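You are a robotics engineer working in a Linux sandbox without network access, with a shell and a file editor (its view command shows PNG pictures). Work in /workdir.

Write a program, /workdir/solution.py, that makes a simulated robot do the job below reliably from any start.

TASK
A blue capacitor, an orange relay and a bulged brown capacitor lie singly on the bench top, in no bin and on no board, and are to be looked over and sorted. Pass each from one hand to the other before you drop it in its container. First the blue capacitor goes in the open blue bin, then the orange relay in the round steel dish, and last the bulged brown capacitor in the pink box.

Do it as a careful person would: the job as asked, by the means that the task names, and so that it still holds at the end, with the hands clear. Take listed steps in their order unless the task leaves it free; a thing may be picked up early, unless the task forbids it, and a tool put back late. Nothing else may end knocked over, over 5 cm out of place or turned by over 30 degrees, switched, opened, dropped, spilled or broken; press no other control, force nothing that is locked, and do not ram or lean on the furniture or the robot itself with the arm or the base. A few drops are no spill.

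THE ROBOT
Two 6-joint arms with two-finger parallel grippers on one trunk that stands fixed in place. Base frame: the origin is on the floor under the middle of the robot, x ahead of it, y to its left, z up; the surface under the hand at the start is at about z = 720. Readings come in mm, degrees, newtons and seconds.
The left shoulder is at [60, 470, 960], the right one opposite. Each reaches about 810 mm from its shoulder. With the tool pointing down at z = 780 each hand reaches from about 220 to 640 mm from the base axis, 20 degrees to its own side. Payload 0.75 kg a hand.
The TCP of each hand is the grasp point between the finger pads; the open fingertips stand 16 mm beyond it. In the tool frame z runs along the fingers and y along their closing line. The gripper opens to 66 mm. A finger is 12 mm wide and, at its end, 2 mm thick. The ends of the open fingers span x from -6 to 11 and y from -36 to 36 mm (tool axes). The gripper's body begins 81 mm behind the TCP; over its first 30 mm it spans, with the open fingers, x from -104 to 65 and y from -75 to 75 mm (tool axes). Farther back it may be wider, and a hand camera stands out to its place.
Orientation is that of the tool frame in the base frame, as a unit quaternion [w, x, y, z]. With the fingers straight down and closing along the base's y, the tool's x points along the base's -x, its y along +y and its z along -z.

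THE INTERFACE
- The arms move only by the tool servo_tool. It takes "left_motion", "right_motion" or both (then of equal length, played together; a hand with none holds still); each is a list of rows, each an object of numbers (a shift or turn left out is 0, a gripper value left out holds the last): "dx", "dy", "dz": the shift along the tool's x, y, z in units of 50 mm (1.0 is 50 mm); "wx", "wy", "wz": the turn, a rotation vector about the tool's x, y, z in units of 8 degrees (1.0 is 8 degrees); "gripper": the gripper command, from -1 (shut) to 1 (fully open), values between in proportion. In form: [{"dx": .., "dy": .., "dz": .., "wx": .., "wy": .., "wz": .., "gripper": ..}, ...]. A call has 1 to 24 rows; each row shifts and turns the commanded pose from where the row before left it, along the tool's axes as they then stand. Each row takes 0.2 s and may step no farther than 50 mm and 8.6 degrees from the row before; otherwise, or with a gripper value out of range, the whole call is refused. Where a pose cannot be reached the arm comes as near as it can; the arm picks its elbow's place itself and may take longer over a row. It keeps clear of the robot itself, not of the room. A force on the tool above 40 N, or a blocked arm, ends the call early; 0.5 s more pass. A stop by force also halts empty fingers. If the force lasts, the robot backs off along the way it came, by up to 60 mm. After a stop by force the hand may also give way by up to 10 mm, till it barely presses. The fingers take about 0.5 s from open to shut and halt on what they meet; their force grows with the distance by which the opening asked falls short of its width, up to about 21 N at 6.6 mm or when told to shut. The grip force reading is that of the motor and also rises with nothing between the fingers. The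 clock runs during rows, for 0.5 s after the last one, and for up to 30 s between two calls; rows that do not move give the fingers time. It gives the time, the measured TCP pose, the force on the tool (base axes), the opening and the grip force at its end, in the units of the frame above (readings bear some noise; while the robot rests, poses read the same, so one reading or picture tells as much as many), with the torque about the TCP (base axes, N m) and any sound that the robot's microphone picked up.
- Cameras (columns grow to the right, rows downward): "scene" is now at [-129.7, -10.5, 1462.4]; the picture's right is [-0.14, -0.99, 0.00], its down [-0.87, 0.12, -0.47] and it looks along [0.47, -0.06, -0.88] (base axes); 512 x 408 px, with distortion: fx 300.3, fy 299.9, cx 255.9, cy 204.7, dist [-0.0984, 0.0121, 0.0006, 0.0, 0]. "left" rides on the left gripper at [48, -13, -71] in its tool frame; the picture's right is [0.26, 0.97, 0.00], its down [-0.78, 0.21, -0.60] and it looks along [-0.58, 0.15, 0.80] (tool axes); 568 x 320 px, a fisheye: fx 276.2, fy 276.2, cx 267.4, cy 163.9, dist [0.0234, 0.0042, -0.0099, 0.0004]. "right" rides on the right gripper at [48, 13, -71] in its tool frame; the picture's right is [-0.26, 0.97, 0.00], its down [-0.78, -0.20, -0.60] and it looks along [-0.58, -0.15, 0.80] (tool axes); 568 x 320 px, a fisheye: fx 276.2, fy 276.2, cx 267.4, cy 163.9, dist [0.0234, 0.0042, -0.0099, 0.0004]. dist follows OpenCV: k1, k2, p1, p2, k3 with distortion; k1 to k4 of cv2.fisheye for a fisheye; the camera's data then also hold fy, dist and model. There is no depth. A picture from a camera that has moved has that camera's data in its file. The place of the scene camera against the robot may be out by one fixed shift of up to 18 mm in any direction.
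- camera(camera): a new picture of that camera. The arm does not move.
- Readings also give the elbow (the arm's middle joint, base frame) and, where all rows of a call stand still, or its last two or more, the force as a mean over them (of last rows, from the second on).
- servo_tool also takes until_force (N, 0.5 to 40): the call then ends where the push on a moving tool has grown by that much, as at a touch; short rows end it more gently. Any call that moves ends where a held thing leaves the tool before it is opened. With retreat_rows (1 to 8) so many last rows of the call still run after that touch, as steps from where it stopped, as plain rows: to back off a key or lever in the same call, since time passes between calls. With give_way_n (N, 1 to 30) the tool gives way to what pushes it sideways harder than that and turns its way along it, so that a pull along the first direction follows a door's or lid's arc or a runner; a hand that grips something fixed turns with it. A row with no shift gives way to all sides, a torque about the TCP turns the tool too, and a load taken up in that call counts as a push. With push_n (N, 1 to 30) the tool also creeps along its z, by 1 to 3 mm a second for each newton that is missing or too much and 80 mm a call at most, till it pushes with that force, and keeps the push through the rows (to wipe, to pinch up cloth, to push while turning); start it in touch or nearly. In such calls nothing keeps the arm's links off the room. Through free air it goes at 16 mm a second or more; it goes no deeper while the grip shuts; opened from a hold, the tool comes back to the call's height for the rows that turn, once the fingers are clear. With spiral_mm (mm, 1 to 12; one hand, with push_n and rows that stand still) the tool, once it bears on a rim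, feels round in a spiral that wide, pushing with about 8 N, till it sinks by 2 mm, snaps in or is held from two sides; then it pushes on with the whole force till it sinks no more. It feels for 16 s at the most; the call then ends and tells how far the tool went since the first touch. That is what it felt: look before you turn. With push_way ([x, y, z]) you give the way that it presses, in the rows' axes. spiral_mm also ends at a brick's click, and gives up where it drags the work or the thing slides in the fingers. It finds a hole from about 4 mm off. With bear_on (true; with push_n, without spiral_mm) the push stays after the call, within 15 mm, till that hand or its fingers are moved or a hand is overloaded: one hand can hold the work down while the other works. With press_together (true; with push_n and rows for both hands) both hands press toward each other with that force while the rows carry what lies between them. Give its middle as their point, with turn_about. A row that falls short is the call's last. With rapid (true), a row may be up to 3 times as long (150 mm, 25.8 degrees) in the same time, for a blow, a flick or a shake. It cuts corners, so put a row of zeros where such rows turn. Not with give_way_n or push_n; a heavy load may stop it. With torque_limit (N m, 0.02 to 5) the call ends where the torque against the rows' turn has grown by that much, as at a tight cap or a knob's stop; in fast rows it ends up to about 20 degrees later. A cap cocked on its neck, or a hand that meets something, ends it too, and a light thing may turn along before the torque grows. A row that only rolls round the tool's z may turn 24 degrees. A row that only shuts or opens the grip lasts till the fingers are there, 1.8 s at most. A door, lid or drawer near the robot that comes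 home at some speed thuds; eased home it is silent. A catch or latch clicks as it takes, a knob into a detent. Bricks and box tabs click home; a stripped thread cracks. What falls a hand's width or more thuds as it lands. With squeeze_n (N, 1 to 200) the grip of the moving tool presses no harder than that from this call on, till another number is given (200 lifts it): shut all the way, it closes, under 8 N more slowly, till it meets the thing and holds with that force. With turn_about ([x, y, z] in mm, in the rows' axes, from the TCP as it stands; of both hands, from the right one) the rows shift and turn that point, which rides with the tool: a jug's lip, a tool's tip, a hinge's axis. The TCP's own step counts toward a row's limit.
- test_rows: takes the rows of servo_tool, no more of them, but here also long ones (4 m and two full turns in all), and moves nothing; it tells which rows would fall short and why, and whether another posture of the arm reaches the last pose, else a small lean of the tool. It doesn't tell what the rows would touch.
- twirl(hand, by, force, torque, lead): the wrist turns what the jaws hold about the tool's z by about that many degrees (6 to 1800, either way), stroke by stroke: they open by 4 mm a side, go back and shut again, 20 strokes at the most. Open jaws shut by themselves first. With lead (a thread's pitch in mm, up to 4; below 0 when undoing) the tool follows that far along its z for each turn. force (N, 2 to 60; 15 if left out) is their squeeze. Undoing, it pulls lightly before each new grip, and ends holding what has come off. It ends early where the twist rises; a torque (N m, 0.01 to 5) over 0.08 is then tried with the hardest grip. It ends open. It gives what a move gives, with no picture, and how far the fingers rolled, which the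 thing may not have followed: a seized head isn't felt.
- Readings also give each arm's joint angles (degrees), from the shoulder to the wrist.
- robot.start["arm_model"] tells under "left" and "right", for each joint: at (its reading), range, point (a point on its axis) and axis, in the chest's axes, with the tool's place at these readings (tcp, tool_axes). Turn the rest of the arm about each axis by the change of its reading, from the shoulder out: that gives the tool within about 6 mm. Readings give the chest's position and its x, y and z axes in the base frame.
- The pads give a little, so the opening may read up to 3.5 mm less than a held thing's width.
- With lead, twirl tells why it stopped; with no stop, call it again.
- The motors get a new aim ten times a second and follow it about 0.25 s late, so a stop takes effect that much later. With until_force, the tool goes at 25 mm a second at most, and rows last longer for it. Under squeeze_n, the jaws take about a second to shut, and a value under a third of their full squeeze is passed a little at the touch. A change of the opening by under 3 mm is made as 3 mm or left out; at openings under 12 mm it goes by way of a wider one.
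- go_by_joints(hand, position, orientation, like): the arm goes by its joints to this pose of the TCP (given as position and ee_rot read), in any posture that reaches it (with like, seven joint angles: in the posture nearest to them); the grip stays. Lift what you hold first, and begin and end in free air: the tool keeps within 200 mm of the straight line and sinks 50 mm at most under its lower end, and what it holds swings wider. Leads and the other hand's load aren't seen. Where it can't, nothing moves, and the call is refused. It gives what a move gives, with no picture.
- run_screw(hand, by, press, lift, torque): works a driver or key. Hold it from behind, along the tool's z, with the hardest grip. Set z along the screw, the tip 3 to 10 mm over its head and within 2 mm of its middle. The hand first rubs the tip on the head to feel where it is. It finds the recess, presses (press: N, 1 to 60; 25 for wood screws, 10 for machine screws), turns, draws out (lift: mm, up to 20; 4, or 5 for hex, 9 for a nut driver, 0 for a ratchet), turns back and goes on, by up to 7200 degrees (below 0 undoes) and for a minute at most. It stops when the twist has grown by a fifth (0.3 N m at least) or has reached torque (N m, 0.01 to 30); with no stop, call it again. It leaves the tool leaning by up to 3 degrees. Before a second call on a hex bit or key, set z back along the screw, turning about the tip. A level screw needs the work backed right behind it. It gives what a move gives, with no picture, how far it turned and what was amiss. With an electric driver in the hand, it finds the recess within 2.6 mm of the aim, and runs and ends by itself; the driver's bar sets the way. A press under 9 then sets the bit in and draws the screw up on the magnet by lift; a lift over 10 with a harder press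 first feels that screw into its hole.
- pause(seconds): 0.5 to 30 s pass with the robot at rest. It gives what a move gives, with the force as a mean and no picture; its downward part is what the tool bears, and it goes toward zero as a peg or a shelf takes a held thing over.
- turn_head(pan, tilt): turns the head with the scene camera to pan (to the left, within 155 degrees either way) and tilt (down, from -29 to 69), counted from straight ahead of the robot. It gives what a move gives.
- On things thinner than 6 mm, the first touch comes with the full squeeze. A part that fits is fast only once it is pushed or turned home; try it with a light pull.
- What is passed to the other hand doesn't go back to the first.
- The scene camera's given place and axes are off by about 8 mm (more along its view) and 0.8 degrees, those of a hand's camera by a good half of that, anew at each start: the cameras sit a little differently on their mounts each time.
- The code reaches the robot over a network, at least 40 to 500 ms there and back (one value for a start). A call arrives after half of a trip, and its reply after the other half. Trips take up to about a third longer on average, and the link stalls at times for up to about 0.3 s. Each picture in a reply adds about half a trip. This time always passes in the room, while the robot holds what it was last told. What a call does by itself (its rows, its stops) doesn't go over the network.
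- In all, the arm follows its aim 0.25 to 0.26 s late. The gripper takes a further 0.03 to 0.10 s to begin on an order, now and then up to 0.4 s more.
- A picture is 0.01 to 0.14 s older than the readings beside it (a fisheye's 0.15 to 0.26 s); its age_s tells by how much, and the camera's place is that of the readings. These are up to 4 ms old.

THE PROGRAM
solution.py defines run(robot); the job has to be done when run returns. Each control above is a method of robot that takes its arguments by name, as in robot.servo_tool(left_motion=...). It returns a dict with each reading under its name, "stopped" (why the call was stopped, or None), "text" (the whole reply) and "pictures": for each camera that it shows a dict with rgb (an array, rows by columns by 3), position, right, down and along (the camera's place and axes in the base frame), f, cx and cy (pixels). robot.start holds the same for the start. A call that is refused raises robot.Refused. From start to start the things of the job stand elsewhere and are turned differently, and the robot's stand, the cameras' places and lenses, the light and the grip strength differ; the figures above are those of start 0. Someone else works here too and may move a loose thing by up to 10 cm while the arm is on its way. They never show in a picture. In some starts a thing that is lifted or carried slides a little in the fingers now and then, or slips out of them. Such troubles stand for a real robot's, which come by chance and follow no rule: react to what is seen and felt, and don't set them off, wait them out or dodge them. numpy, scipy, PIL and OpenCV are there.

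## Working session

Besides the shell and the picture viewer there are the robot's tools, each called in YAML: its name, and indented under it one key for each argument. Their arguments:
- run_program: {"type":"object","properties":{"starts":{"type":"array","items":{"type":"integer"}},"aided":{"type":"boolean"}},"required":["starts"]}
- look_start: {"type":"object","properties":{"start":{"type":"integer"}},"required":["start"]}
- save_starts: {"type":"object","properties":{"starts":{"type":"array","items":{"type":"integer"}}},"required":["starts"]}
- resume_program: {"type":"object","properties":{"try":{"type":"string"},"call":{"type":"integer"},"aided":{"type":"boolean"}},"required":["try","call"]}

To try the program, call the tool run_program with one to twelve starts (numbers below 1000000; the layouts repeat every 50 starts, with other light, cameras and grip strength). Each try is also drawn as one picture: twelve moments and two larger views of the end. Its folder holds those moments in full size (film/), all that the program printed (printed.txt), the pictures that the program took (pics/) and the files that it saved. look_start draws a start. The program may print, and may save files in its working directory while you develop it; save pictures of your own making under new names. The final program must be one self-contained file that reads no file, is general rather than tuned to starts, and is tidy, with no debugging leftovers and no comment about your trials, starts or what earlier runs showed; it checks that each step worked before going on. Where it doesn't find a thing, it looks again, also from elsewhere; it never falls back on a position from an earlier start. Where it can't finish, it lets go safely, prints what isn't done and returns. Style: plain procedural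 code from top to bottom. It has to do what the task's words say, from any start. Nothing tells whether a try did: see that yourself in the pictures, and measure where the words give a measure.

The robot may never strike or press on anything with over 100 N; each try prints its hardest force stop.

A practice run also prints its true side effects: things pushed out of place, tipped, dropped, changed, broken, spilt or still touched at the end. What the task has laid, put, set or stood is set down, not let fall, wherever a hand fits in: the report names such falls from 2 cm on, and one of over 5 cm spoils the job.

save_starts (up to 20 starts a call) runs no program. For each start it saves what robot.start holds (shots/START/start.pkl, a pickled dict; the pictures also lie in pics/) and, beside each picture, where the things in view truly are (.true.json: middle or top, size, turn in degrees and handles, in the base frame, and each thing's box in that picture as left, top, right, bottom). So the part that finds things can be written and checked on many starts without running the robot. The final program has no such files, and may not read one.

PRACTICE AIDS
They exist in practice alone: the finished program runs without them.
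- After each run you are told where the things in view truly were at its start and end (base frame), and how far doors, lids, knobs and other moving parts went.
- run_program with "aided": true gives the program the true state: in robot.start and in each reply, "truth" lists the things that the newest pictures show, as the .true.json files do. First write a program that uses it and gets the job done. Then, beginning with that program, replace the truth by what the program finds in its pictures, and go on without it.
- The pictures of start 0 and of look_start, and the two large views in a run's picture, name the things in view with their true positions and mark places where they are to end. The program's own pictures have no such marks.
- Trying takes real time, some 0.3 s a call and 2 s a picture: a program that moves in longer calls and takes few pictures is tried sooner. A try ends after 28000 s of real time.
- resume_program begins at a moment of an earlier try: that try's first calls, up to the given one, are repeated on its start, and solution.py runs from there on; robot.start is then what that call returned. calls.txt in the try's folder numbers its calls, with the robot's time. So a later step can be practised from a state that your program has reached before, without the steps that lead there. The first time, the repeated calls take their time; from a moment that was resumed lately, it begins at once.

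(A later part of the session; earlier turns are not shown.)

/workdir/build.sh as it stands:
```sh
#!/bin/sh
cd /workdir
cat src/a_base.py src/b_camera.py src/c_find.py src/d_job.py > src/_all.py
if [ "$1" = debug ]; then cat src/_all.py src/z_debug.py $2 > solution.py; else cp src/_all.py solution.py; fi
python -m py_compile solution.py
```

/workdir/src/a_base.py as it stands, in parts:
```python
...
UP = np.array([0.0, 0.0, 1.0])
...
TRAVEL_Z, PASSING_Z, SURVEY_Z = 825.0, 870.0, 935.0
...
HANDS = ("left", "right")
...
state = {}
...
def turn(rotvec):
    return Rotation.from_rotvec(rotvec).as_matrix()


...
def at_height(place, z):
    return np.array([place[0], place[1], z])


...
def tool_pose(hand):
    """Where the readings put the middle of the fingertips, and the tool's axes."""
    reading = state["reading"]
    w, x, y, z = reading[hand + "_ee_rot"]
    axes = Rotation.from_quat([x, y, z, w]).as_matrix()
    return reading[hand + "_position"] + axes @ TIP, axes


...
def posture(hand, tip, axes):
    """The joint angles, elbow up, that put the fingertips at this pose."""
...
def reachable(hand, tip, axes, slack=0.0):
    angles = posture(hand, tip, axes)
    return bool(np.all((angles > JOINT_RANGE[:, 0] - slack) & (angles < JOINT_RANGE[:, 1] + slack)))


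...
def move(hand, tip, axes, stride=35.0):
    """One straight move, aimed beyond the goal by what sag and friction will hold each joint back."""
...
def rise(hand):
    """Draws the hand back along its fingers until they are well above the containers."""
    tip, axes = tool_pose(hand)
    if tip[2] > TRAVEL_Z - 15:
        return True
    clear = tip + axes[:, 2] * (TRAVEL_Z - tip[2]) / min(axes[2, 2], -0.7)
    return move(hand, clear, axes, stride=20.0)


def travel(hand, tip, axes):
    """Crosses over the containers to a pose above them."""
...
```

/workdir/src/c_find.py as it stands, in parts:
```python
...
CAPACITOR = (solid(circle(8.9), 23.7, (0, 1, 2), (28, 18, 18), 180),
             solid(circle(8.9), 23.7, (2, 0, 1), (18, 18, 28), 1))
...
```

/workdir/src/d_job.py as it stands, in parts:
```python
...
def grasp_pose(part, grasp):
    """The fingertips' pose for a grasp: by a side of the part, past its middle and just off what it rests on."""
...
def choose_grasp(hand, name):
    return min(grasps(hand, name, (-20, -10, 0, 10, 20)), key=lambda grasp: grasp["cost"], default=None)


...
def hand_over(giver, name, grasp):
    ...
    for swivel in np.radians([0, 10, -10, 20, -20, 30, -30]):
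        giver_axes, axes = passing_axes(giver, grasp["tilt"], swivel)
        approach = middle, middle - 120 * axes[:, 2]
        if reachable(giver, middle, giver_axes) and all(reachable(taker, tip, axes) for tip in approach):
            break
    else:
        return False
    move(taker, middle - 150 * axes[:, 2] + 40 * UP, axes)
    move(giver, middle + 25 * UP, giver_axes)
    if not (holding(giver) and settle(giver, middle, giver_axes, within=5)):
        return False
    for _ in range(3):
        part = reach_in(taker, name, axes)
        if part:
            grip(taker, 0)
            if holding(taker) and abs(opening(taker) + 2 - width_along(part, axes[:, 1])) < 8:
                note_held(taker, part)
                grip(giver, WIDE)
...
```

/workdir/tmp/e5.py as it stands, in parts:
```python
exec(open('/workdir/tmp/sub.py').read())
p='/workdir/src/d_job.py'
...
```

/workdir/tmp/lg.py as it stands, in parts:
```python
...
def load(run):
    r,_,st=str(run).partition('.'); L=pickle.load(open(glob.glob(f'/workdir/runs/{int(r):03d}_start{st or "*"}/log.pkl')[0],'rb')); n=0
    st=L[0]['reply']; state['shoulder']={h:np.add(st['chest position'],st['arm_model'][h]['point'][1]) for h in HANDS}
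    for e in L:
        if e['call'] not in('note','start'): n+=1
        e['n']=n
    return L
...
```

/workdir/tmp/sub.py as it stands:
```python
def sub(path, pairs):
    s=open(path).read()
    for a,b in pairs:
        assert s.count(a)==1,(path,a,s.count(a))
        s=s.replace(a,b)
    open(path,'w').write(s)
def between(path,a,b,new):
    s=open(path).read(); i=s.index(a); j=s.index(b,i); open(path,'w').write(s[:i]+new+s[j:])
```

View /workdir/tmp/b.png

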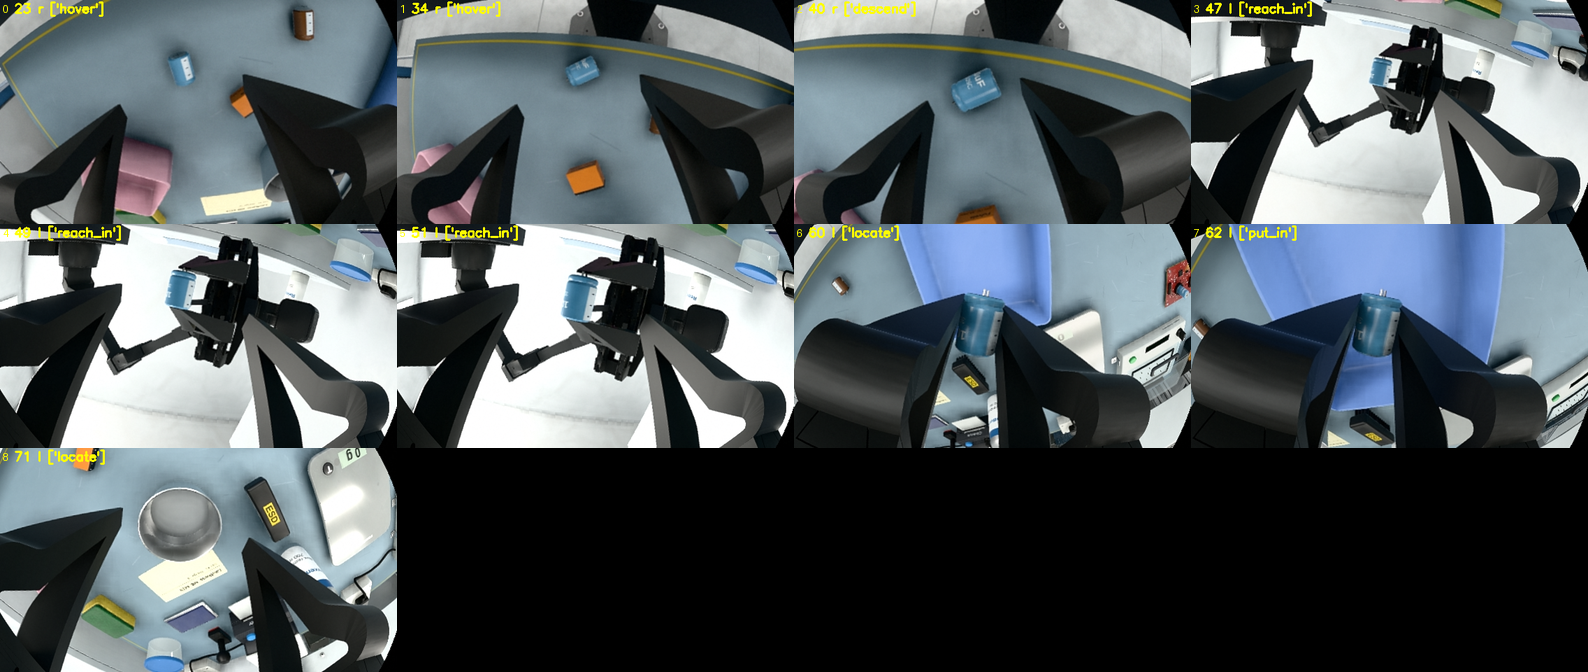

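```bash
cd /workdir && python - <<'E'
exec(open('tmp/sub.py').read())
sub('src/a_base.py',[('''    """Draws the hand back along its fingers until they are well above the containers."""
    tip, axes = tool_pose(hand)
    if tip[2] > TRAVEL_Z - 15:
        return True
    clear = tip + axes[:, 2] * (TRAVEL_Z - tip[2]) / min(axes[2, 2], -0.7)
    return move(hand, clear, axes, stride=20.0)
''','''    """Draws the hand back until it is well above the containers: along its fingers, or as near that as it reaches."""
    tip, axes = tool_pose(hand)
    if tip[2] > TRAVEL_Z - 15:
        return True
    back = axes[:, 2] * (TRAVEL_Z - tip[2]) / min(axes[2, 2], -0.7)
    goals = [at_height(tip + share * back, TRAVEL_Z) for share in (1, 0.75, 0.5, 0.25, 0)]
    clear = next((goal for goal in goals if reachable(hand, goal, axes, slack=np.radians(4))), goals[0])
    return move(hand, clear, axes, stride=20.0)
''')])
sub('src/d_job.py',[('''    move(giver, middle + 25 * UP, giver_axes)
''','''    travel(giver, middle + 25 * UP, giver_axes)
''')])
E
./build.sh debug; cat > tmp/rs.py <<'E'
# how often does rise fail for all grasps over the work area?
exec(open('/workdir/tmp/lg.py').read().split("if __name__")[0])
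import collections
L=load('30.161'); state.update(reading=L[1]['reply'],containers={},held=None); rng=np.random.default_rng(0); T=collections.Counter()
for k in range(500):
    place=np.array([rng.uniform(195,540),rng.uniform(-330,330),729]); hand=HANDS[k%2]
    state['parts']={'blue capacitor':dict(shape=CAPACITOR[0],place=place,axes=turn(rng.uniform(0,6.3)*UP))}
    g=choose_grasp(hand,'blue capacitor')
    if not g: continue
    tip,axes=grasp_pose(state['parts']['blue capacitor'],g)
    back = axes[:, 2] * (TRAVEL_Z - tip[2]) / min(axes[2, 2], -0.7)
    goals = [at_height(tip + share * back, TRAVEL_Z) for share in (1, 0.75, 0.5, 0.25, 0)]
    i=next((i for i,goal in enumerate(goals) if reachable(hand, goal, axes, slack=np.radians(4))),None)
    T[i,reachable(hand,goals[0],axes,np.radians(8))]+=1
    if i is None: print(hand,place,np.degrees(g['tilt']),np.degrees(posture(hand,goals[0],axes)))
print(T)
E
python tmp/rs.py
```

```text
right [411.  -2. 729.] 0.0 [ 53.2  70.4  23.9   0.   85.7 -14.4]
right [391.2  12.3 729. ] 0.0 [55.5 70.4 23.8 -0.  85.7 14.1]
Counter({(0, True): 339, (None, True): 2, (1, False): 1, (2, False): 1, (1, True): 1})
```

```bash
cd /workdir && cat src/y_drop.py && ./build.sh debug src/y_drop.py
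```

```text
# ---- practice only: lets the part go once per part, to try the recovery
_servo = servo
DROPS = {}
def servo(hand, rows):
    ok = _servo(hand, rows)
    held = state.get('held')
    hand = held and held['hand']
    if held and 'gripper' not in rows[0] and holding(hand):
        name = STATE_NAME[0]
        if name not in DROPS:
            rng = np.random.default_rng(int(state['robot'].start['left_position'][0] * 10) + len(DROPS))
            DROPS[name] = rng.choice(['pick', 'hand_over', 'hand_over', 'taken'])
        where = DROPS[name]
        if where and (where in STACK or where == 'taken' and 'put_in' in STACK):
            DROPS[name] = None
            print('DROP', name[:6], where, ncalls(), tool_pose(hand)[0])
            _servo(hand, [{'gripper': 1.0}]); _servo(hand, [{'gripper': -1.0}])
    return ok
STATE_NAME = [None]
_sort = sort_part
def sort_part(name, container):
    STATE_NAME[0] = name
    return _sort(name, container)
```

run_program:
  starts: [110,161,166,167,168,169,170,171]

```text
start 110: the program ran to its end; ended at 362 s after 219 calls; force stops 0; side effects: none; picture: runs/031_start110/film.png
truly, at the start (base frame, mm): blue capacitor middle [276.0, -110.0, 729.0], turned -90.0 degrees; blue parts bin middle [346.0, 170.0, 745.0], turned -102.0 degrees; orange relay middle [320.0, -56.0, 727.0], turned -60.0 degrees; steel dish middle [410.0, -56.0, 745.0], turned 91.0 degrees; bulged brown capacitor middle [256.0, 0.0, 729.0], turned -90.0 degrees; pink antistatic box middle [390.0, -217.0, 745.0], turned -134.0 degrees; sponge middle [530.0, -260.0, 736.0]; flux remover spray button middle [620.0, 85.0, 862.0], slid to -0.0 (shut 0.0, open 3.0); job card middle [540.0, -80.0, 720.0], turned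 -93.0 degrees; board brush middle [510.0, 80.0, 736.0], turned 0.0 degrees; parts scale tare button middle [504.0, 185.0, 739.0], slid to -0.0 (shut 0.0, open 2.0); flux remover can middle [620.0, 85.0, 785.0], turned -90.0 degrees; blue ink pad middle [640.0, -135.0, 726.0], turned -90.0 degrees
truly, at the end (base frame, mm): blue capacitor middle [337.0, 181.0, 733.0], turned -48.0 degrees; blue parts bin middle [346.0, 170.0, 745.0], turned -102.0 degrees; orange relay middle [407.0, -56.0, 731.0], turned -38.0 degrees; steel dish middle [403.0, -58.0, 745.0], turned 91.0 degrees; bulged brown capacitor middle [383.0, -220.0, 733.0], turned -142.0 degrees; pink antistatic box middle [390.0, -217.0, 745.0], turned -133.0 degrees; sponge middle [530.0, -260.0, 736.0]; blue wiping cloth middle [432.0, -642.0, 801.0], its own corners [[310.0, -516.0, 801.0], [305.0, -755.0, 802.0], [547.0, -762.0, 801.0], [551.0, -523.0, 801.0]], 100% lying open; blue capacitor middle [537.0, 535.0, 742.0], turned -90.0 degrees; red control board middle [525.0, 560.0, 727.0], turned -90.0 degrees; parts scale middle [590.0, 240.0, 729.0], turned -90.0 degrees; top cabinet drawer middle [424.0, -640.0, 670.0], slid to 0.0 (shut 0.0, open 420.0); board brush middle [510.0, 80.0, 736.0], turned 0.0 degrees; red bottle cap middle [720.0, -470.0, 943.0], turned -90.0 degrees; cleaner bottle middle [720.0, -470.0, 874.0], turned -90.0 degrees; flux remover spray button middle [620.0, 85.0, 862.0], slid to -0.0 (shut 0.0, open 3.0)
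truly, parts that move: flux remover spray button slides from 0 (shut) to 3 (open) mm: -0 at the start, -0 to -0 on the way, -0 at the end; parts scale tare button slides from 0 (shut) to 2 (open) mm: -0 at the start, -0 to -0 on the way, -0 at the end; board tester switch turns from 0 (shut) to 60 (open) degrees: 0 at the start, 0 to 0 on the way, 0 at the end; top cabinet drawer slides from 0 (shut) to 420 (open) mm: 0 at the start, 0 to 0 on the way, 0 at the end; label printer switch turns from 0 (shut) to 60 (open) degrees: 0 at the start, 0 to 0 on the way, 0 at the end; green start button slides from 0 (shut) to 3 (open) mm: -0 at the start, -0 to -0 on the way, -0 at the end; print button slides from 0 (shut) to 3 (open) mm: -0 at the start, -0 to -0 on the way, -0 at the end
DROP blue c hand_over 34 [ 273.8 -110.3  824. ]
F hand_over ['right', 'blue c'] ['sort_part'] 37
The blue capacitor is in the blue bin.
DROP orange hand_over 102 [293.7 -26.2 821.6]
F hand_over ['left', 'orange'] ['sort_part'] 105
The orange relay is in the steel dish.
DROP brown  hand_over 170 [273.4  -4.2 824. ]
F hand_over ['left', 'brown '] ['sort_part'] 173
The brown capacitor is in the pink box.
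calls 219 t 361.7

start 161: the program ran to its end; ended at 386 s after 205 calls; force stops 0; side effects: none; picture: runs/031_start161/film.png
truly, at the start (base frame, mm): blue capacitor middle [276.0, -60.0, 729.0], turned -90.0 degrees; blue parts bin middle [322.0, 250.0, 745.0], turned 162.0 degrees; orange relay middle [320.0, -6.0, 727.0], turned -60.0 degrees; steel dish middle [421.0, 45.0, 745.0], turned 177.0 degrees; bulged brown capacitor middle [256.0, 50.0, 729.0], turned -90.0 degrees; pink antistatic box middle [387.0, -166.0, 745.0], turned -35.0 degrees; flux remover spray button middle [620.0, 135.0, 862.0], slid to -0.0 (shut 0.0, open 3.0); parts scale tare button middle [504.0, 235.0, 739.0], slid to -0.0 (shut 0.0, open 2.0); board brush middle [510.0, 130.0, 736.0], turned 0.0 degrees; flux remover can middle [620.0, 135.0, 785.0], turned -90.0 degrees; job card middle [540.0, -30.0, 720.0], turned -93.0 degrees; sponge middle [530.0, -210.0, 736.0]
truly, at the end (base frame, mm): blue capacitor middle [319.0, 255.0, 733.0], turned 138.0 degrees; blue parts bin middle [322.0, 250.0, 745.0], turned 162.0 degrees; orange relay middle [420.0, 47.0, 731.0], turned 127.0 degrees; steel dish middle [419.0, 46.0, 745.0], turned 176.0 degrees; bulged brown capacitor middle [387.0, -168.0, 733.0], turned 45.0 degrees; pink antistatic box middle [387.0, -166.0, 745.0], turned -35.0 degrees; blue wiping cloth middle [432.0, -592.0, 801.0], its own corners [[310.0, -466.0, 801.0], [305.0, -705.0, 802.0], [547.0, -712.0, 801.0], [551.0, -473.0, 801.0]], 100% lying open; parts scale tare button middle [504.0, 235.0, 739.0], slid to -0.0 (shut 0.0, open 2.0); sponge middle [530.0, -210.0, 736.0]; parts scale middle [590.0, 290.0, 729.0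], turned -90.0 degrees; top cabinet drawer middle [424.0, -590.0, 670.0], slid to 0.0 (shut 0.0, open 420.0); blue capacitor middle [537.0, 585.0, 742.0], turned -90.0 degrees; board brush middle [510.0, 130.0, 736.0], turned 0.0 degrees; red control board middle [525.0, 610.0, 727.0], turned -90.0 degrees; flux remover spray button middle [620.0, 135.0, 862.0], slid to -0.0 (shut 0.0, open 3.0); red bottle cap middle [720.0, -420.0, 943.0], turned -90.0 degrees
truly, parts that move: flux remover spray button slides from 0 (shut) to 3 (open) mm: -0 at the start, -0 to -0 on the way, -0 at the end; parts scale tare button slides from 0 (shut) to 2 (open) mm: -0 at the start, -0 to -0 on the way, -0 at the end; green start button slides from 0 (shut) to 3 (open) mm: -0 at the start, -0 to -0 on the way, -0 at the end; top cabinet drawer slides from 0 (shut) to 420 (open) mm: 0 at the start, 0 to 0 on the way, 0 at the end; label printer switch turns from 0 (shut) to 60 (open) degrees: 0 at the start, 0 to 0 on the way, 0 at the end; print button slides from 0 (shut) to 3 (open) mm: -0 at the start, -0 to -0 on the way, -0 at the end
DROP blue c hand_over 34 [274.7 -53.7 825.1]
F hand_over ['right', 'blue c'] ['sort_part'] 37
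The blue capacitor is in the blue bin.
DROP orange pick 96 [318.5  -1.7 820.4]
F pick ['right', 'orange'] ['sort_part'] 98
The orange relay is in the steel dish.
DROP brown  hand_over 158 [278.2  53.3 821.8]
F hand_over ['left', 'brown '] ['sort_part'] 161
The brown capacitor is in the pink box.
calls 205 t 386.3

start 166: the program ran to its end; ended at 441 s after 224 calls; force stops 0; side effects: none; picture: runs/031_start166/film.png
truly, at the start (base frame, mm): blue capacitor middle [326.0, -110.0, 729.0], turned -90.0 degrees; blue parts bin middle [381.0, 166.0, 745.0], turned -78.0 degrees; orange relay middle [370.0, -56.0, 727.0], turned -60.0 degrees; steel dish middle [485.0, -73.0, 745.0], turned 25.0 degrees; bulged brown capacitor middle [306.0, 0.0, 729.0], turned -90.0 degrees; pink antistatic box middle [367.0, -261.0, 745.0], turned 132.0 degrees; sponge middle [580.0, -260.0, 736.0]; job card middle [590.0, -80.0, 720.0], turned -93.0 degrees; board brush middle [560.0, 80.0, 736.0], turned 0.0 degrees; tub lid middle [750.0, -260.0, 776.0], turned -90.0 degrees; red bottle cap middle [770.0, -470.0, 943.0], turned -90.0 degrees; blue wiping cloth middle [482.0, -642.0, 801.0], its own corners [[359.0, -516.0, 801.0], [355.0, -755.0, 802.0], [596.0, -762.0, 801.0], [601.0, -523.0, 801.0]], 100% lying open; flux remover spray button middle [670.0, 85.0, 862.0], slid to -0.0 (shut 0.0, open 3.0); parts scale tare button middle [554.0, 185.0, 739.0], slid to -0.0 (shut 0.0, open 2.0); blue ink pad middle [690.0, -135.0, 726.0], turned -90.0 degrees; parts tub middle [750.0, -260.0, 749.0], turned -90.0 degrees
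truly, at the end (base frame, mm): blue capacitor middle [377.0, 167.0, 733.0], turned 131.0 degrees; blue parts bin middle [381.0, 166.0, 745.0], turned -78.0 degrees; orange relay middle [485.0, -78.0, 731.0], turned -52.0 degrees; steel dish middle [486.0, -75.0, 745.0], turned 25.0 degrees; bulged brown capacitor middle [339.0, -284.0, 733.0], turned -148.0 degrees; pink antistatic box middle [367.0, -261.0, 745.0], turned 132.0 degrees; blue wiping cloth middle [482.0, -642.0, 801.0], its own corners [[359.0, -516.0, 801.0], [355.0, -755.0, 802.0], [596.0, -762.0, 801.0], [601.0, -523.0, 801.0]], 100% lying open; sponge middle [580.0, -260.0, 736.0]; parts scale tare button middle [554.0, 185.0, 739.0], slid to -0.0 (shut 0.0, open 2.0); blue capacitor middle [587.0, 535.0, 742.0], turned -90.0 degrees; red control board middle [575.0, 560.0, 727.0], turned -90.0 degrees; parts scale middle [640.0, 240.0, 729.0], turned -90.0 degrees; top cabinet drawer middle [474.0, -640.0, 670.0], slid to 0.0 (shut 0.0, open 420.0); board brush middle [560.0, 80.0, 736.0], turned 0.0 degrees
truly, parts that move: flux remover spray button slides from 0 (shut) to 3 (open) mm: -0 at the start, -0 to -0 on the way, -0 at the end; parts scale tare button slides from 0 (shut) to 2 (open) mm: -0 at the start, -0 to -0 on the way, -0 at the end; top cabinet drawer slides from 0 (shut) to 420 (open) mm: 0 at the start, 0 to 0 on the way, 0 at the end; green start button slides from 0 (shut) to 3 (open) mm: -0 at the start, -0 to -0 on the way, -0 at the end; label printer switch turns from 0 (shut) to 60 (open) degrees: 0 at the start, 0 to 0 on the way, 0 at the end; print button slides from 0 (shut) to 3 (open) mm: -0 at the start, -0 to -0 on the way, -0 at the end
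DROP blue c hand_over 32 [ 327.9 -108.7  823.2]
F hand_over ['right', 'blue c'] ['sort_part'] 35
The blue capacitor is in the blue bin.
DROP orange pick 98 [355.7 -39.6 818.7]
F pick ['left', 'orange'] ['sort_part'] 100
The orange relay is in the steel dish.
DROP brown  hand_over 165 [304.6  -2.3 824.8]
F hand_over ['left', 'brown '] ['sort_part'] 168
The brown capacitor is in the pink box.
calls 224 t 440.5

start 167: the program ran to its end; ended at 373 s after 214 calls; force stops 0; side effects: none; picture: runs/031_start167/film.png
truly, at the start (base frame, mm): blue capacitor middle [326.0, -160.0, 729.0], turned -90.0 degrees; blue parts bin middle [311.0, 143.0, 745.0], turned 90.0 degrees; orange relay middle [370.0, -106.0, 727.0], turned -60.0 degrees; steel dish middle [462.0, -138.0, 745.0], turned 73.0 degrees; bulged brown capacitor middle [306.0, -50.0, 729.0], turned -90.0 degrees; pink antistatic box middle [329.0, -332.0, 745.0], turned -102.0 degrees; board brush middle [560.0, 30.0, 736.0], turned 0.0 degrees; parts scale tare button middle [554.0, 135.0, 739.0], slid to -0.0 (shut 0.0, open 2.0); flux remover spray button middle [670.0, 35.0, 862.0], slid to -0.0 (shut 0.0, open 3.0); sponge middle [580.0, -310.0, 736.0]; flux remover can middle [670.0, 35.0, 785.0], turned -90.0 degrees; job card middle [590.0, -130.0, 720.0], turned -93.0 degrees; blue wiping cloth middle [482.0, -692.0, 801.0], its own corners [[360.0, -566.0, 801.0], [355.0, -805.0, 802.0], [597.0, -812.0, 801.0], [601.0, -573.0, 801.0]], 100% lying open; parts scale middle [640.0, 190.0, 729.0], turned -90.0 degrees; red bottle cap middle [770.0, -520.0, 943.0], turned -90.0 degrees; cleaner bottle middle [770.0, -520.0, 874.0], turned -90.0 degrees
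truly, at the end (base frame, mm): blue capacitor middle [306.0, 140.0, 733.0], turned 128.0 degrees; blue parts bin middle [311.0, 143.0, 745.0], turned 90.0 degrees; orange relay middle [461.0, -137.0, 731.0], turned -49.0 degrees; steel dish middle [462.0, -136.0, 745.0], turned 75.0 degrees; bulged brown capacitor middle [329.0, -337.0, 733.0], turned 25.0 degrees; pink antistatic box middle [329.0, -332.0, 745.0], turned -102.0 degrees; sponge middle [580.0, -310.0, 736.0]; blue capacitor middle [587.0, 485.0, 742.0], turned -90.0 degrees; red control board middle [575.0, 510.0, 727.0], turned -90.0 degrees; blue wiping cloth middle [482.0, -692.0, 801.0], its own corners [[360.0, -566.0, 801.0], [355.0, -805.0, 802.0], [597.0, -812.0, 801.0], [601.0, -573.0, 801.0]], 100% lying open; parts scale tare button middle [554.0, 135.0, 739.0], slid to -0.0 (shut 0.0, open 2.0); job card middle [590.0, -130.0, 720.0], turned -93.0 degrees; parts scale middle [640.0, 190.0, 729.0], turned -90.0 degrees
truly, parts that move: parts scale tare button slides from 0 (shut) to 2 (open) mm: -0 at the start, -0 to -0 on the way, -0 at the end; flux remover spray button slides from 0 (shut) to 3 (open) mm: -0 at the start, -0 to -0 on the way, -0 at the end; green start button slides from 0 (shut) to 3 (open) mm: -0 at the start, -0 to -0 on the way, -0 at the end; print button slides from 0 (shut) to 3 (open) mm: -0 at the start, -0 to -0 on the way, -0 at the end; label printer switch turns from 0 (shut) to 60 (open) degrees: 0 at the start, 0 to 0 on the way, 0 at the end; top cabinet drawer slides from 0 (shut) to 420 (open) mm: 0 at the start, 0 to 0 on the way, 0 at the end
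DROP blue c hand_over 32 [ 325.4 -163.   825.7]
F hand_over ['right', 'blue c'] ['sort_part'] 35
The blue capacitor is in the blue bin.
DROP orange hand_over 95 [346.1 -68.5 819.6]
F hand_over ['left', 'orange'] ['sort_part'] 98
The orange relay is in the steel dish.
DROP brown  pick 167 [299.2 -29.1 819.6]
F pick ['left', 'brown '] ['sort_part'] 169
The brown capacitor is in the pink box.
calls 214 t 372.9

start 168: the program ran to its end; ended at 389 s after 230 calls; force stops 0; side effects: none; picture: runs/031_start168/film.png
truly, at the start (base frame, mm): blue capacitor middle [326.0, -60.0, 729.0], turned -90.0 degrees; blue parts bin middle [348.0, 213.0, 745.0], turned 62.0 degrees; orange relay middle [370.0, -6.0, 727.0], turned -60.0 degrees; steel dish middle [479.0, -6.0, 745.0], turned 179.0 degrees; bulged brown capacitor middle [306.0, 50.0, 729.0], turned -90.0 degrees; pink antistatic box middle [328.0, -195.0, 745.0], turned 84.0 degrees; board brush middle [560.0, 130.0, 736.0], turned 0.0 degrees; parts scale tare button middle [554.0, 235.0, 739.0], slid to -0.0 (shut 0.0, open 2.0); flux remover spray button middle [670.0, 135.0, 862.0], slid to -0.0 (shut 0.0, open 3.0); sponge middle [580.0, -210.0, 736.0]; job card middle [590.0, -30.0, 720.0], turned -93.0 degrees; flux remover can middle [670.0, 135.0, 785.0], turned -90.0 degrees; parts scale middle [640.0, 290.0, 729.0], turned -90.0 degrees; blue ink pad middle [690.0, -85.0, 726.0], turned -90.0 degrees
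truly, at the end (base frame, mm): blue capacitor middle [348.0, 212.0, 733.0], turned -132.0 degrees; blue parts bin middle [348.0, 213.0, 745.0], turned 62.0 degrees; orange relay middle [493.0, 0.0, 731.0], turned 126.0 degrees; steel dish middle [478.0, -7.0, 745.0], turned 179.0 degrees; bulged brown capacitor middle [329.0, -197.0, 733.0], turned -133.0 degrees; pink antistatic box middle [328.0, -195.0, 745.0], turned 84.0 degrees; blue wiping cloth middle [482.0, -592.0, 801.0], its own corners [[359.0, -466.0, 801.0], [355.0, -705.0, 802.0], [596.0, -712.0, 801.0], [601.0, -473.0, 801.0]], 100% lying open; sponge middle [580.0, -210.0, 736.0]; top cabinet drawer middle [474.0, -590.0, 670.0], slid to 0.0 (shut 0.0, open 420.0); parts scale middle [640.0, 290.0, 729.0], turned -90.0 degrees; board brush middle [560.0, 130.0, 736.0], turned 0.0 degrees; red control board middle [575.0, 610.0, 727.0], turned -90.0 degrees; flux remover spray button middle [670.0, 135.0, 862.0], slid to -0.0 (shut 0.0, open 3.0)
truly, parts that move: parts scale tare button slides from 0 (shut) to 2 (open) mm: -0 at the start, -0 to -0 on the way, -0 at the end; flux remover spray button slides from 0 (shut) to 3 (open) mm: -0 at the start, -0 to -0 on the way, -0 at the end; top cabinet drawer slides from 0 (shut) to 420 (open) mm: 0 at the start, 0 to 0 on the way, 0 at the end; label printer switch turns from 0 (shut) to 60 (open) degrees: 0 at the start, 0 to 0 on the way, 0 at the end; green start button slides from 0 (shut) to 3 (open) mm: -0 at the start, -0 to -0 on the way, -0 at the end; print button slides from 0 (shut) to 3 (open) mm: -0 at the start, -0 to -0 on the way, -0 at the end
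DROP blue c taken 45 [344.  -78.1 884. ]
F put_in ['left', 'blue c', 'blue b'] ['sort_part'] 52
The blue capacitor is in the blue bin.
DROP orange taken 109 [327.6  -3.6 856.1]
F put_in ['right', 'orange', 'steel '] ['sort_part'] 116
The orange relay is in the steel dish.
F descend ['left', 'brown '] ['pick'] 159
DROP brown  hand_over 180 [290.3  66.  820.2]
F hand_over ['left', 'brown '] ['sort_part'] 183
The brown capacitor is in the pink box.
calls 230 t 389.1

start 169: the program ran to its end; ended at 359 s after 213 calls; force stops 0; side effects: none; picture: runs/031_start169/film.png
truly, at the start (base frame, mm): blue capacitor middle [276.0, -160.0, 729.0], turned -90.0 degrees; blue parts bin middle [323.0, 118.0, 745.0], turned -29.0 degrees; orange relay middle [320.0, -106.0, 727.0], turned -60.0 degrees; steel dish middle [402.0, -128.0, 745.0], turned -97.0 degrees; bulged brown capacitor middle [256.0, -50.0, 729.0], turned -90.0 degrees; pink antistatic box middle [319.0, -279.0, 745.0], turned 85.0 degrees; sponge middle [530.0, -310.0, 736.0]; job card middle [540.0, -130.0, 720.0], turned -93.0 degrees; flux remover spray button middle [620.0, 35.0, 862.0], slid to -0.0 (shut 0.0, open 3.0); board brush middle [510.0, 30.0, 736.0], turned 0.0 degrees; parts scale tare button middle [504.0, 135.0, 739.0], slid to -0.0 (shut 0.0, open 2.0); tub lid middle [700.0, -310.0, 776.0], turned -90.0 degrees; blue ink pad middle [640.0, -185.0, 726.0], turned -90.0 degrees; parts tub middle [700.0, -310.0, 749.0], turned -90.0 degrees; red bottle cap middle [720.0, -520.0, 943.0], turned -90.0 degrees; blue wiping cloth middle [432.0, -692.0, 801.0], its own corners [[309.0, -566.0, 801.0], [305.0, -805.0, 802.0], [546.0, -812.0, 801.0], [551.0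, -573.0, 801.0]], 100% lying open
truly, at the end (base frame, mm): blue capacitor middle [321.0, 120.0, 733.0], turned 126.0 degrees; blue parts bin middle [323.0, 118.0, 745.0], turned -29.0 degrees; orange relay middle [408.0, -126.0, 731.0], turned -48.0 degrees; steel dish middle [404.0, -129.0, 745.0], turned -98.0 degrees; bulged brown capacitor middle [321.0, -282.0, 733.0], turned 38.0 degrees; pink antistatic box middle [319.0, -279.0, 745.0], turned 85.0 degrees; sponge middle [530.0, -310.0, 736.0]; red control board middle [525.0, 510.0, 727.0], turned -90.0 degrees; blue wiping cloth middle [432.0, -692.0, 801.0], its own corners [[309.0, -566.0, 801.0], [305.0, -805.0, 802.0], [546.0, -812.0, 801.0], [551.0, -573.0, 801.0]], 100% lying open; parts scale middle [590.0, 190.0, 729.0], turned -90.0 degrees; job card middle [540.0, -130.0, 720.0], turned -93.0 degrees; blue capacitor middle [537.0, 665.0, 742.0], turned -90.0 degrees; tub lid middle [700.0, -310.0, 776.0], turned -90.0 degrees; red bottle cap middle [720.0, -520.0, 943.0], turned -90.0 degrees; blue ink pad middle [640.0, -185.0, 726.0], turned -90.0 degrees; top cabinet drawer middle [424.0, -690.0, 670.0], slid to 0.0 (shut 0.0, open 420.0)
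truly, parts that move: flux remover spray button slides from 0 (shut) to 3 (open) mm: -0 at the start, -0 to -0 on the way, -0 at the end; parts scale tare button slides from 0 (shut) to 2 (open) mm: -0 at the start, -0 to -0 on the way, -0 at the end; green start button slides from 0 (shut) to 3 (open) mm: -0 at the start, -0 to -0 on the way, -0 at the end; print button slides from 0 (shut) to 3 (open) mm: -0 at the start, -0 to -0 on the way, -0 at the end; label printer switch turns from 0 (shut) to 60 (open) degrees: 0 at the start, 0 to 0 on the way, 0 at the end; top cabinet drawer slides from 0 (shut) to 420 (open) mm: 0 at the start, 0 to 0 on the way, 0 at the end; label printer lid turns from 0 (shut) to 100 (open) degrees: -0 at the start, -0 to -0 on the way, -0 at the end; board tester switch turns from 0 (shut) to 60 (open) degrees: 0 at the start, 0 to 0 on the way, 0 at the end
DROP blue c pick 31 [ 276.7 -163.7  826. ]
F pick ['right', 'blue c'] ['sort_part'] 33
The blue capacitor is in the blue bin.
DROP orange pick 97 [313.3 -83.9 819.1]
F pick ['left', 'orange'] ['sort_part'] 99
The orange relay is in the steel dish.
DROP brown  hand_over 163 [268.9 -46.3 825.2]
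F hand_over ['left', 'brown '] ['sort_part'] 166
The brown capacitor is in the pink box.
calls 213 t 358.6

start 170: the program ran to its end; ended at 354 s after 217 calls; force stops 0; side effects: none; picture: runs/031_start170/film.png
truly, at the start (base frame, mm): blue capacitor middle [326.0, -60.0, 729.0], turned -90.0 degrees; blue parts bin middle [323.0, 196.0, 745.0], turned 0.0 degrees; orange relay middle [370.0, -6.0, 727.0], turned -60.0 degrees; steel dish middle [477.0, -7.0, 745.0], turned -34.0 degrees; bulged brown capacitor middle [306.0, 50.0, 729.0], turned -90.0 degrees; pink antistatic box middle [345.0, -159.0, 745.0], turned 112.0 degrees; flux remover spray button middle [670.0, 135.0, 862.0], slid to -0.0 (shut 0.0, open 3.0); board brush middle [560.0, 130.0, 736.0], turned 0.0 degrees; sponge middle [580.0, -210.0, 736.0]; parts scale tare button middle [554.0, 235.0, 739.0], slid to -0.0 (shut 0.0, open 2.0); job card middle [590.0, -30.0, 720.0], turned -93.0 degrees; flux remover can middle [670.0, 135.0, 785.0], turned -90.0 degrees
truly, at the end (base frame, mm): blue capacitor middle [329.0, 184.0, 738.0], turned -126.0 degrees; blue parts bin middle [325.0, 194.0, 745.0], turned 0.0 degrees; orange relay middle [487.0, -4.0, 731.0], turned -46.0 degrees; steel dish middle [475.0, -15.0, 745.0], turned -33.0 degrees; bulged brown capacitor middle [337.0, -166.0, 733.0], turned 43.0 degrees; pink antistatic box middle [345.0, -159.0, 745.0], turned 112.0 degrees; blue wiping cloth middle [482.0, -592.0, 801.0], its own corners [[359.0, -466.0, 801.0], [355.0, -705.0, 802.0], [596.0, -712.0, 801.0], [601.0, -473.0, 801.0]], 100% lying open; parts scale tare button middle [554.0, 235.0, 739.0], slid to -0.0 (shut 0.0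, open 2.0); sponge middle [580.0, -210.0, 736.0]; top cabinet drawer middle [474.0, -590.0, 670.0], slid to 0.0 (shut 0.0, open 420.0); parts scale middle [640.0, 290.0, 729.0], turned -90.0 degrees; blue capacitor middle [587.0, 585.0, 742.0], turned -90.0 degrees; board brush middle [560.0, 130.0, 736.0], turned 0.0 degrees; red control board middle [575.0, 610.0, 727.0], turned -90.0 degrees; flux remover spray button middle [670.0, 135.0, 862.0], slid to -0.0 (shut 0.0, open 3.0)
truly, parts that move: flux remover spray button slides from 0 (shut) to 3 (open) mm: -0 at the start, -0 to -0 on the way, -0 at the end; parts scale tare button slides from 0 (shut) to 2 (open) mm: -0 at the start, -0 to -0 on the way, -0 at the end; top cabinet drawer slides from 0 (shut) to 420 (open) mm: 0 at the start, 0 to 0 on the way, 0 at the end; label printer switch turns from 0 (shut) to 60 (open) degrees: 0 at the start, 0 to 0 on the way, 0 at the end; green start button slides from 0 (shut) to 3 (open) mm: -0 at the start, -0 to -0 on the way, -0 at the end; print button slides from 0 (shut) to 3 (open) mm: -0 at the start, -0 to -0 on the way, -0 at the end
DROP blue c hand_over 34 [324.7 -58.5 824.2]
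F hand_over ['right', 'blue c'] ['sort_part'] 37
The blue capacitor is in the blue bin.
DROP orange hand_over 98 [367.5  -3.4 818.5]
F hand_over ['left', 'orange'] ['sort_part'] 101
The orange relay is in the steel dish.
DROP brown  hand_over 167 [305.2  49.8 821.7]
F hand_over ['left', 'brown '] ['sort_part'] 170
The brown capacitor is in the pink box.
calls 217 t 354.0

start 171: the program ran to its end; ended at 347 s after 208 calls; force stops 0; side effects: none; picture: runs/031_start171/film.png
truly, at the start (base frame, mm): blue capacitor middle [326.0, -110.0, 729.0], turned -90.0 degrees; blue parts bin middle [360.0, 267.0, 745.0], turned -124.0 degrees; orange relay middle [370.0, -56.0, 727.0], turned -60.0 degrees; steel dish middle [484.0, -74.0, 745.0], turned -96.0 degrees; bulged brown capacitor middle [306.0, 0.0, 729.0], turned -90.0 degrees; pink antistatic box middle [345.0, -246.0, 745.0], turned -17.0 degrees; sponge middle [580.0, -260.0, 736.0]; job card middle [590.0, -80.0, 720.0], turned -93.0 degrees; board brush middle [560.0, 80.0, 736.0], turned 0.0 degrees; flux remover spray button middle [670.0, 85.0, 862.0], slid to -0.0 (shut 0.0, open 3.0); parts scale tare button middle [554.0, 185.0, 739.0], slid to -0.0 (shut 0.0, open 2.0)
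truly, at the end (base frame, mm): blue capacitor middle [365.0, 267.0, 733.0], turned 145.0 degrees; blue parts bin middle [360.0, 267.0, 745.0], turned -124.0 degrees; orange relay middle [489.0, -71.0, 731.0], turned -67.0 degrees; steel dish middle [484.0, -74.0, 745.0], turned -96.0 degrees; bulged brown capacitor middle [315.0, -267.0, 733.0], turned 38.0 degrees; pink antistatic box middle [345.0, -246.0, 745.0], turned -17.0 degrees; blue wiping cloth middle [482.0, -642.0, 801.0], its own corners [[359.0, -516.0, 801.0], [355.0, -755.0, 802.0], [596.0, -762.0, 801.0], [601.0, -523.0, 801.0]], 100% lying open; sponge middle [580.0, -260.0, 736.0]; red control board middle [575.0, 560.0, 727.0], turned -90.0 degrees; parts scale middle [640.0, 240.0, 729.0], turned -90.0 degrees; top cabinet drawer middle [474.0, -640.0, 670.0], slid to 0.0 (shut 0.0, open 420.0); board brush middle [560.0, 80.0, 736.0], turned 0.0 degrees
truly, parts that move: flux remover spray button slides from 0 (shut) to 3 (open) mm: -0 at the start, -0 to -0 on the way, -0 at the end; parts scale tare button slides from 0 (shut) to 2 (open) mm: -0 at the start, -0 to -0 on the way, -0 at the end; top cabinet drawer slides from 0 (shut) to 420 (open) mm: 0 at the start, 0 to 0 on the way, 0 at the end; green start button slides from 0 (shut) to 3 (open) mm: -0 at the start, -0 to -0 on the way, -0 at the end; print button slides from 0 (shut) to 3 (open) mm: -0 at the start, -0 to -0 on the way, -0 at the end; label printer switch turns from 0 (shut) to 60 (open) degrees: 0 at the start, 0 to 0 on the way, 0 at the end
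DROP blue c hand_over 32 [ 323.3 -106.9  826.3]
F hand_over ['right', 'blue c'] ['sort_part'] 35
The blue capacitor is in the blue bin.
DROP orange hand_over 99 [355.  -43.9 820.1]
F hand_over ['left', 'orange'] ['sort_part'] 102
The orange relay is in the steel dish.
DROP brown  hand_over 162 [303.1  -4.9 822.3]
F hand_over ['left', 'brown '] ['sort_part'] 165
The brown capacitor is in the pink box.
calls 208 t 346.9
```

```bash
cd /workdir && ./build.sh && wc -l solution.py && awk 'length>120{print FILENAME": "FNR}' solution.py; python -m pyflakes solution.py 2>&1 | head; python - <<'E'
import ast,re
src=open('/workdir/solution.py').read(); t=ast.parse(src)
names=[n.name for n in t.body if isinstance(n,ast.FunctionDef)]
for n in t.body:
    if isinstance(n,ast.Assign):
        for x in ast.walk(n.targets[0]):
            if isinstance(x,ast.Name): names.append(x.id)
    if isinstance(n,(ast.Import,ast.ImportFrom)): names+=[a.asname or a.name for a in n.names]
print('unused:',[n for n in names if len(re.findall(r'\b'+n+r'\b',src))<2])
print('dups:',{n for n in names if names.count(n)>1})
for f in ast.walk(t):
    if isinstance(f,ast.FunctionDef):
        stored={x.id for x in ast.walk(f) if isinstance(x,ast.Name) and isinstance(x.ctx,ast.Store)}|{a.arg for a in f.args.args}
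        loaded={x.id for x in ast.walk(f) if isinstance(x,ast.Name) and isinstance(x.ctx,ast.Load)}
        if stored-loaded-{'_'}: print(f.name,stored-loaded-{'_'})
E
grep -nE "truth|pickle|open\(|print\(|sleep|trial|start [0-9]" solution.py
```

```text
1244 solution.py
python3.13: No module named pyflakes
unused: ['run']
dups: set()
1191:                print("The %s was set in the %s, but does not show there now." % (name, container))
1194:            print("The %s is in the %s." % (name, container))
1242:        print("Not done: the %s is not known to be in the %s." % job)
```

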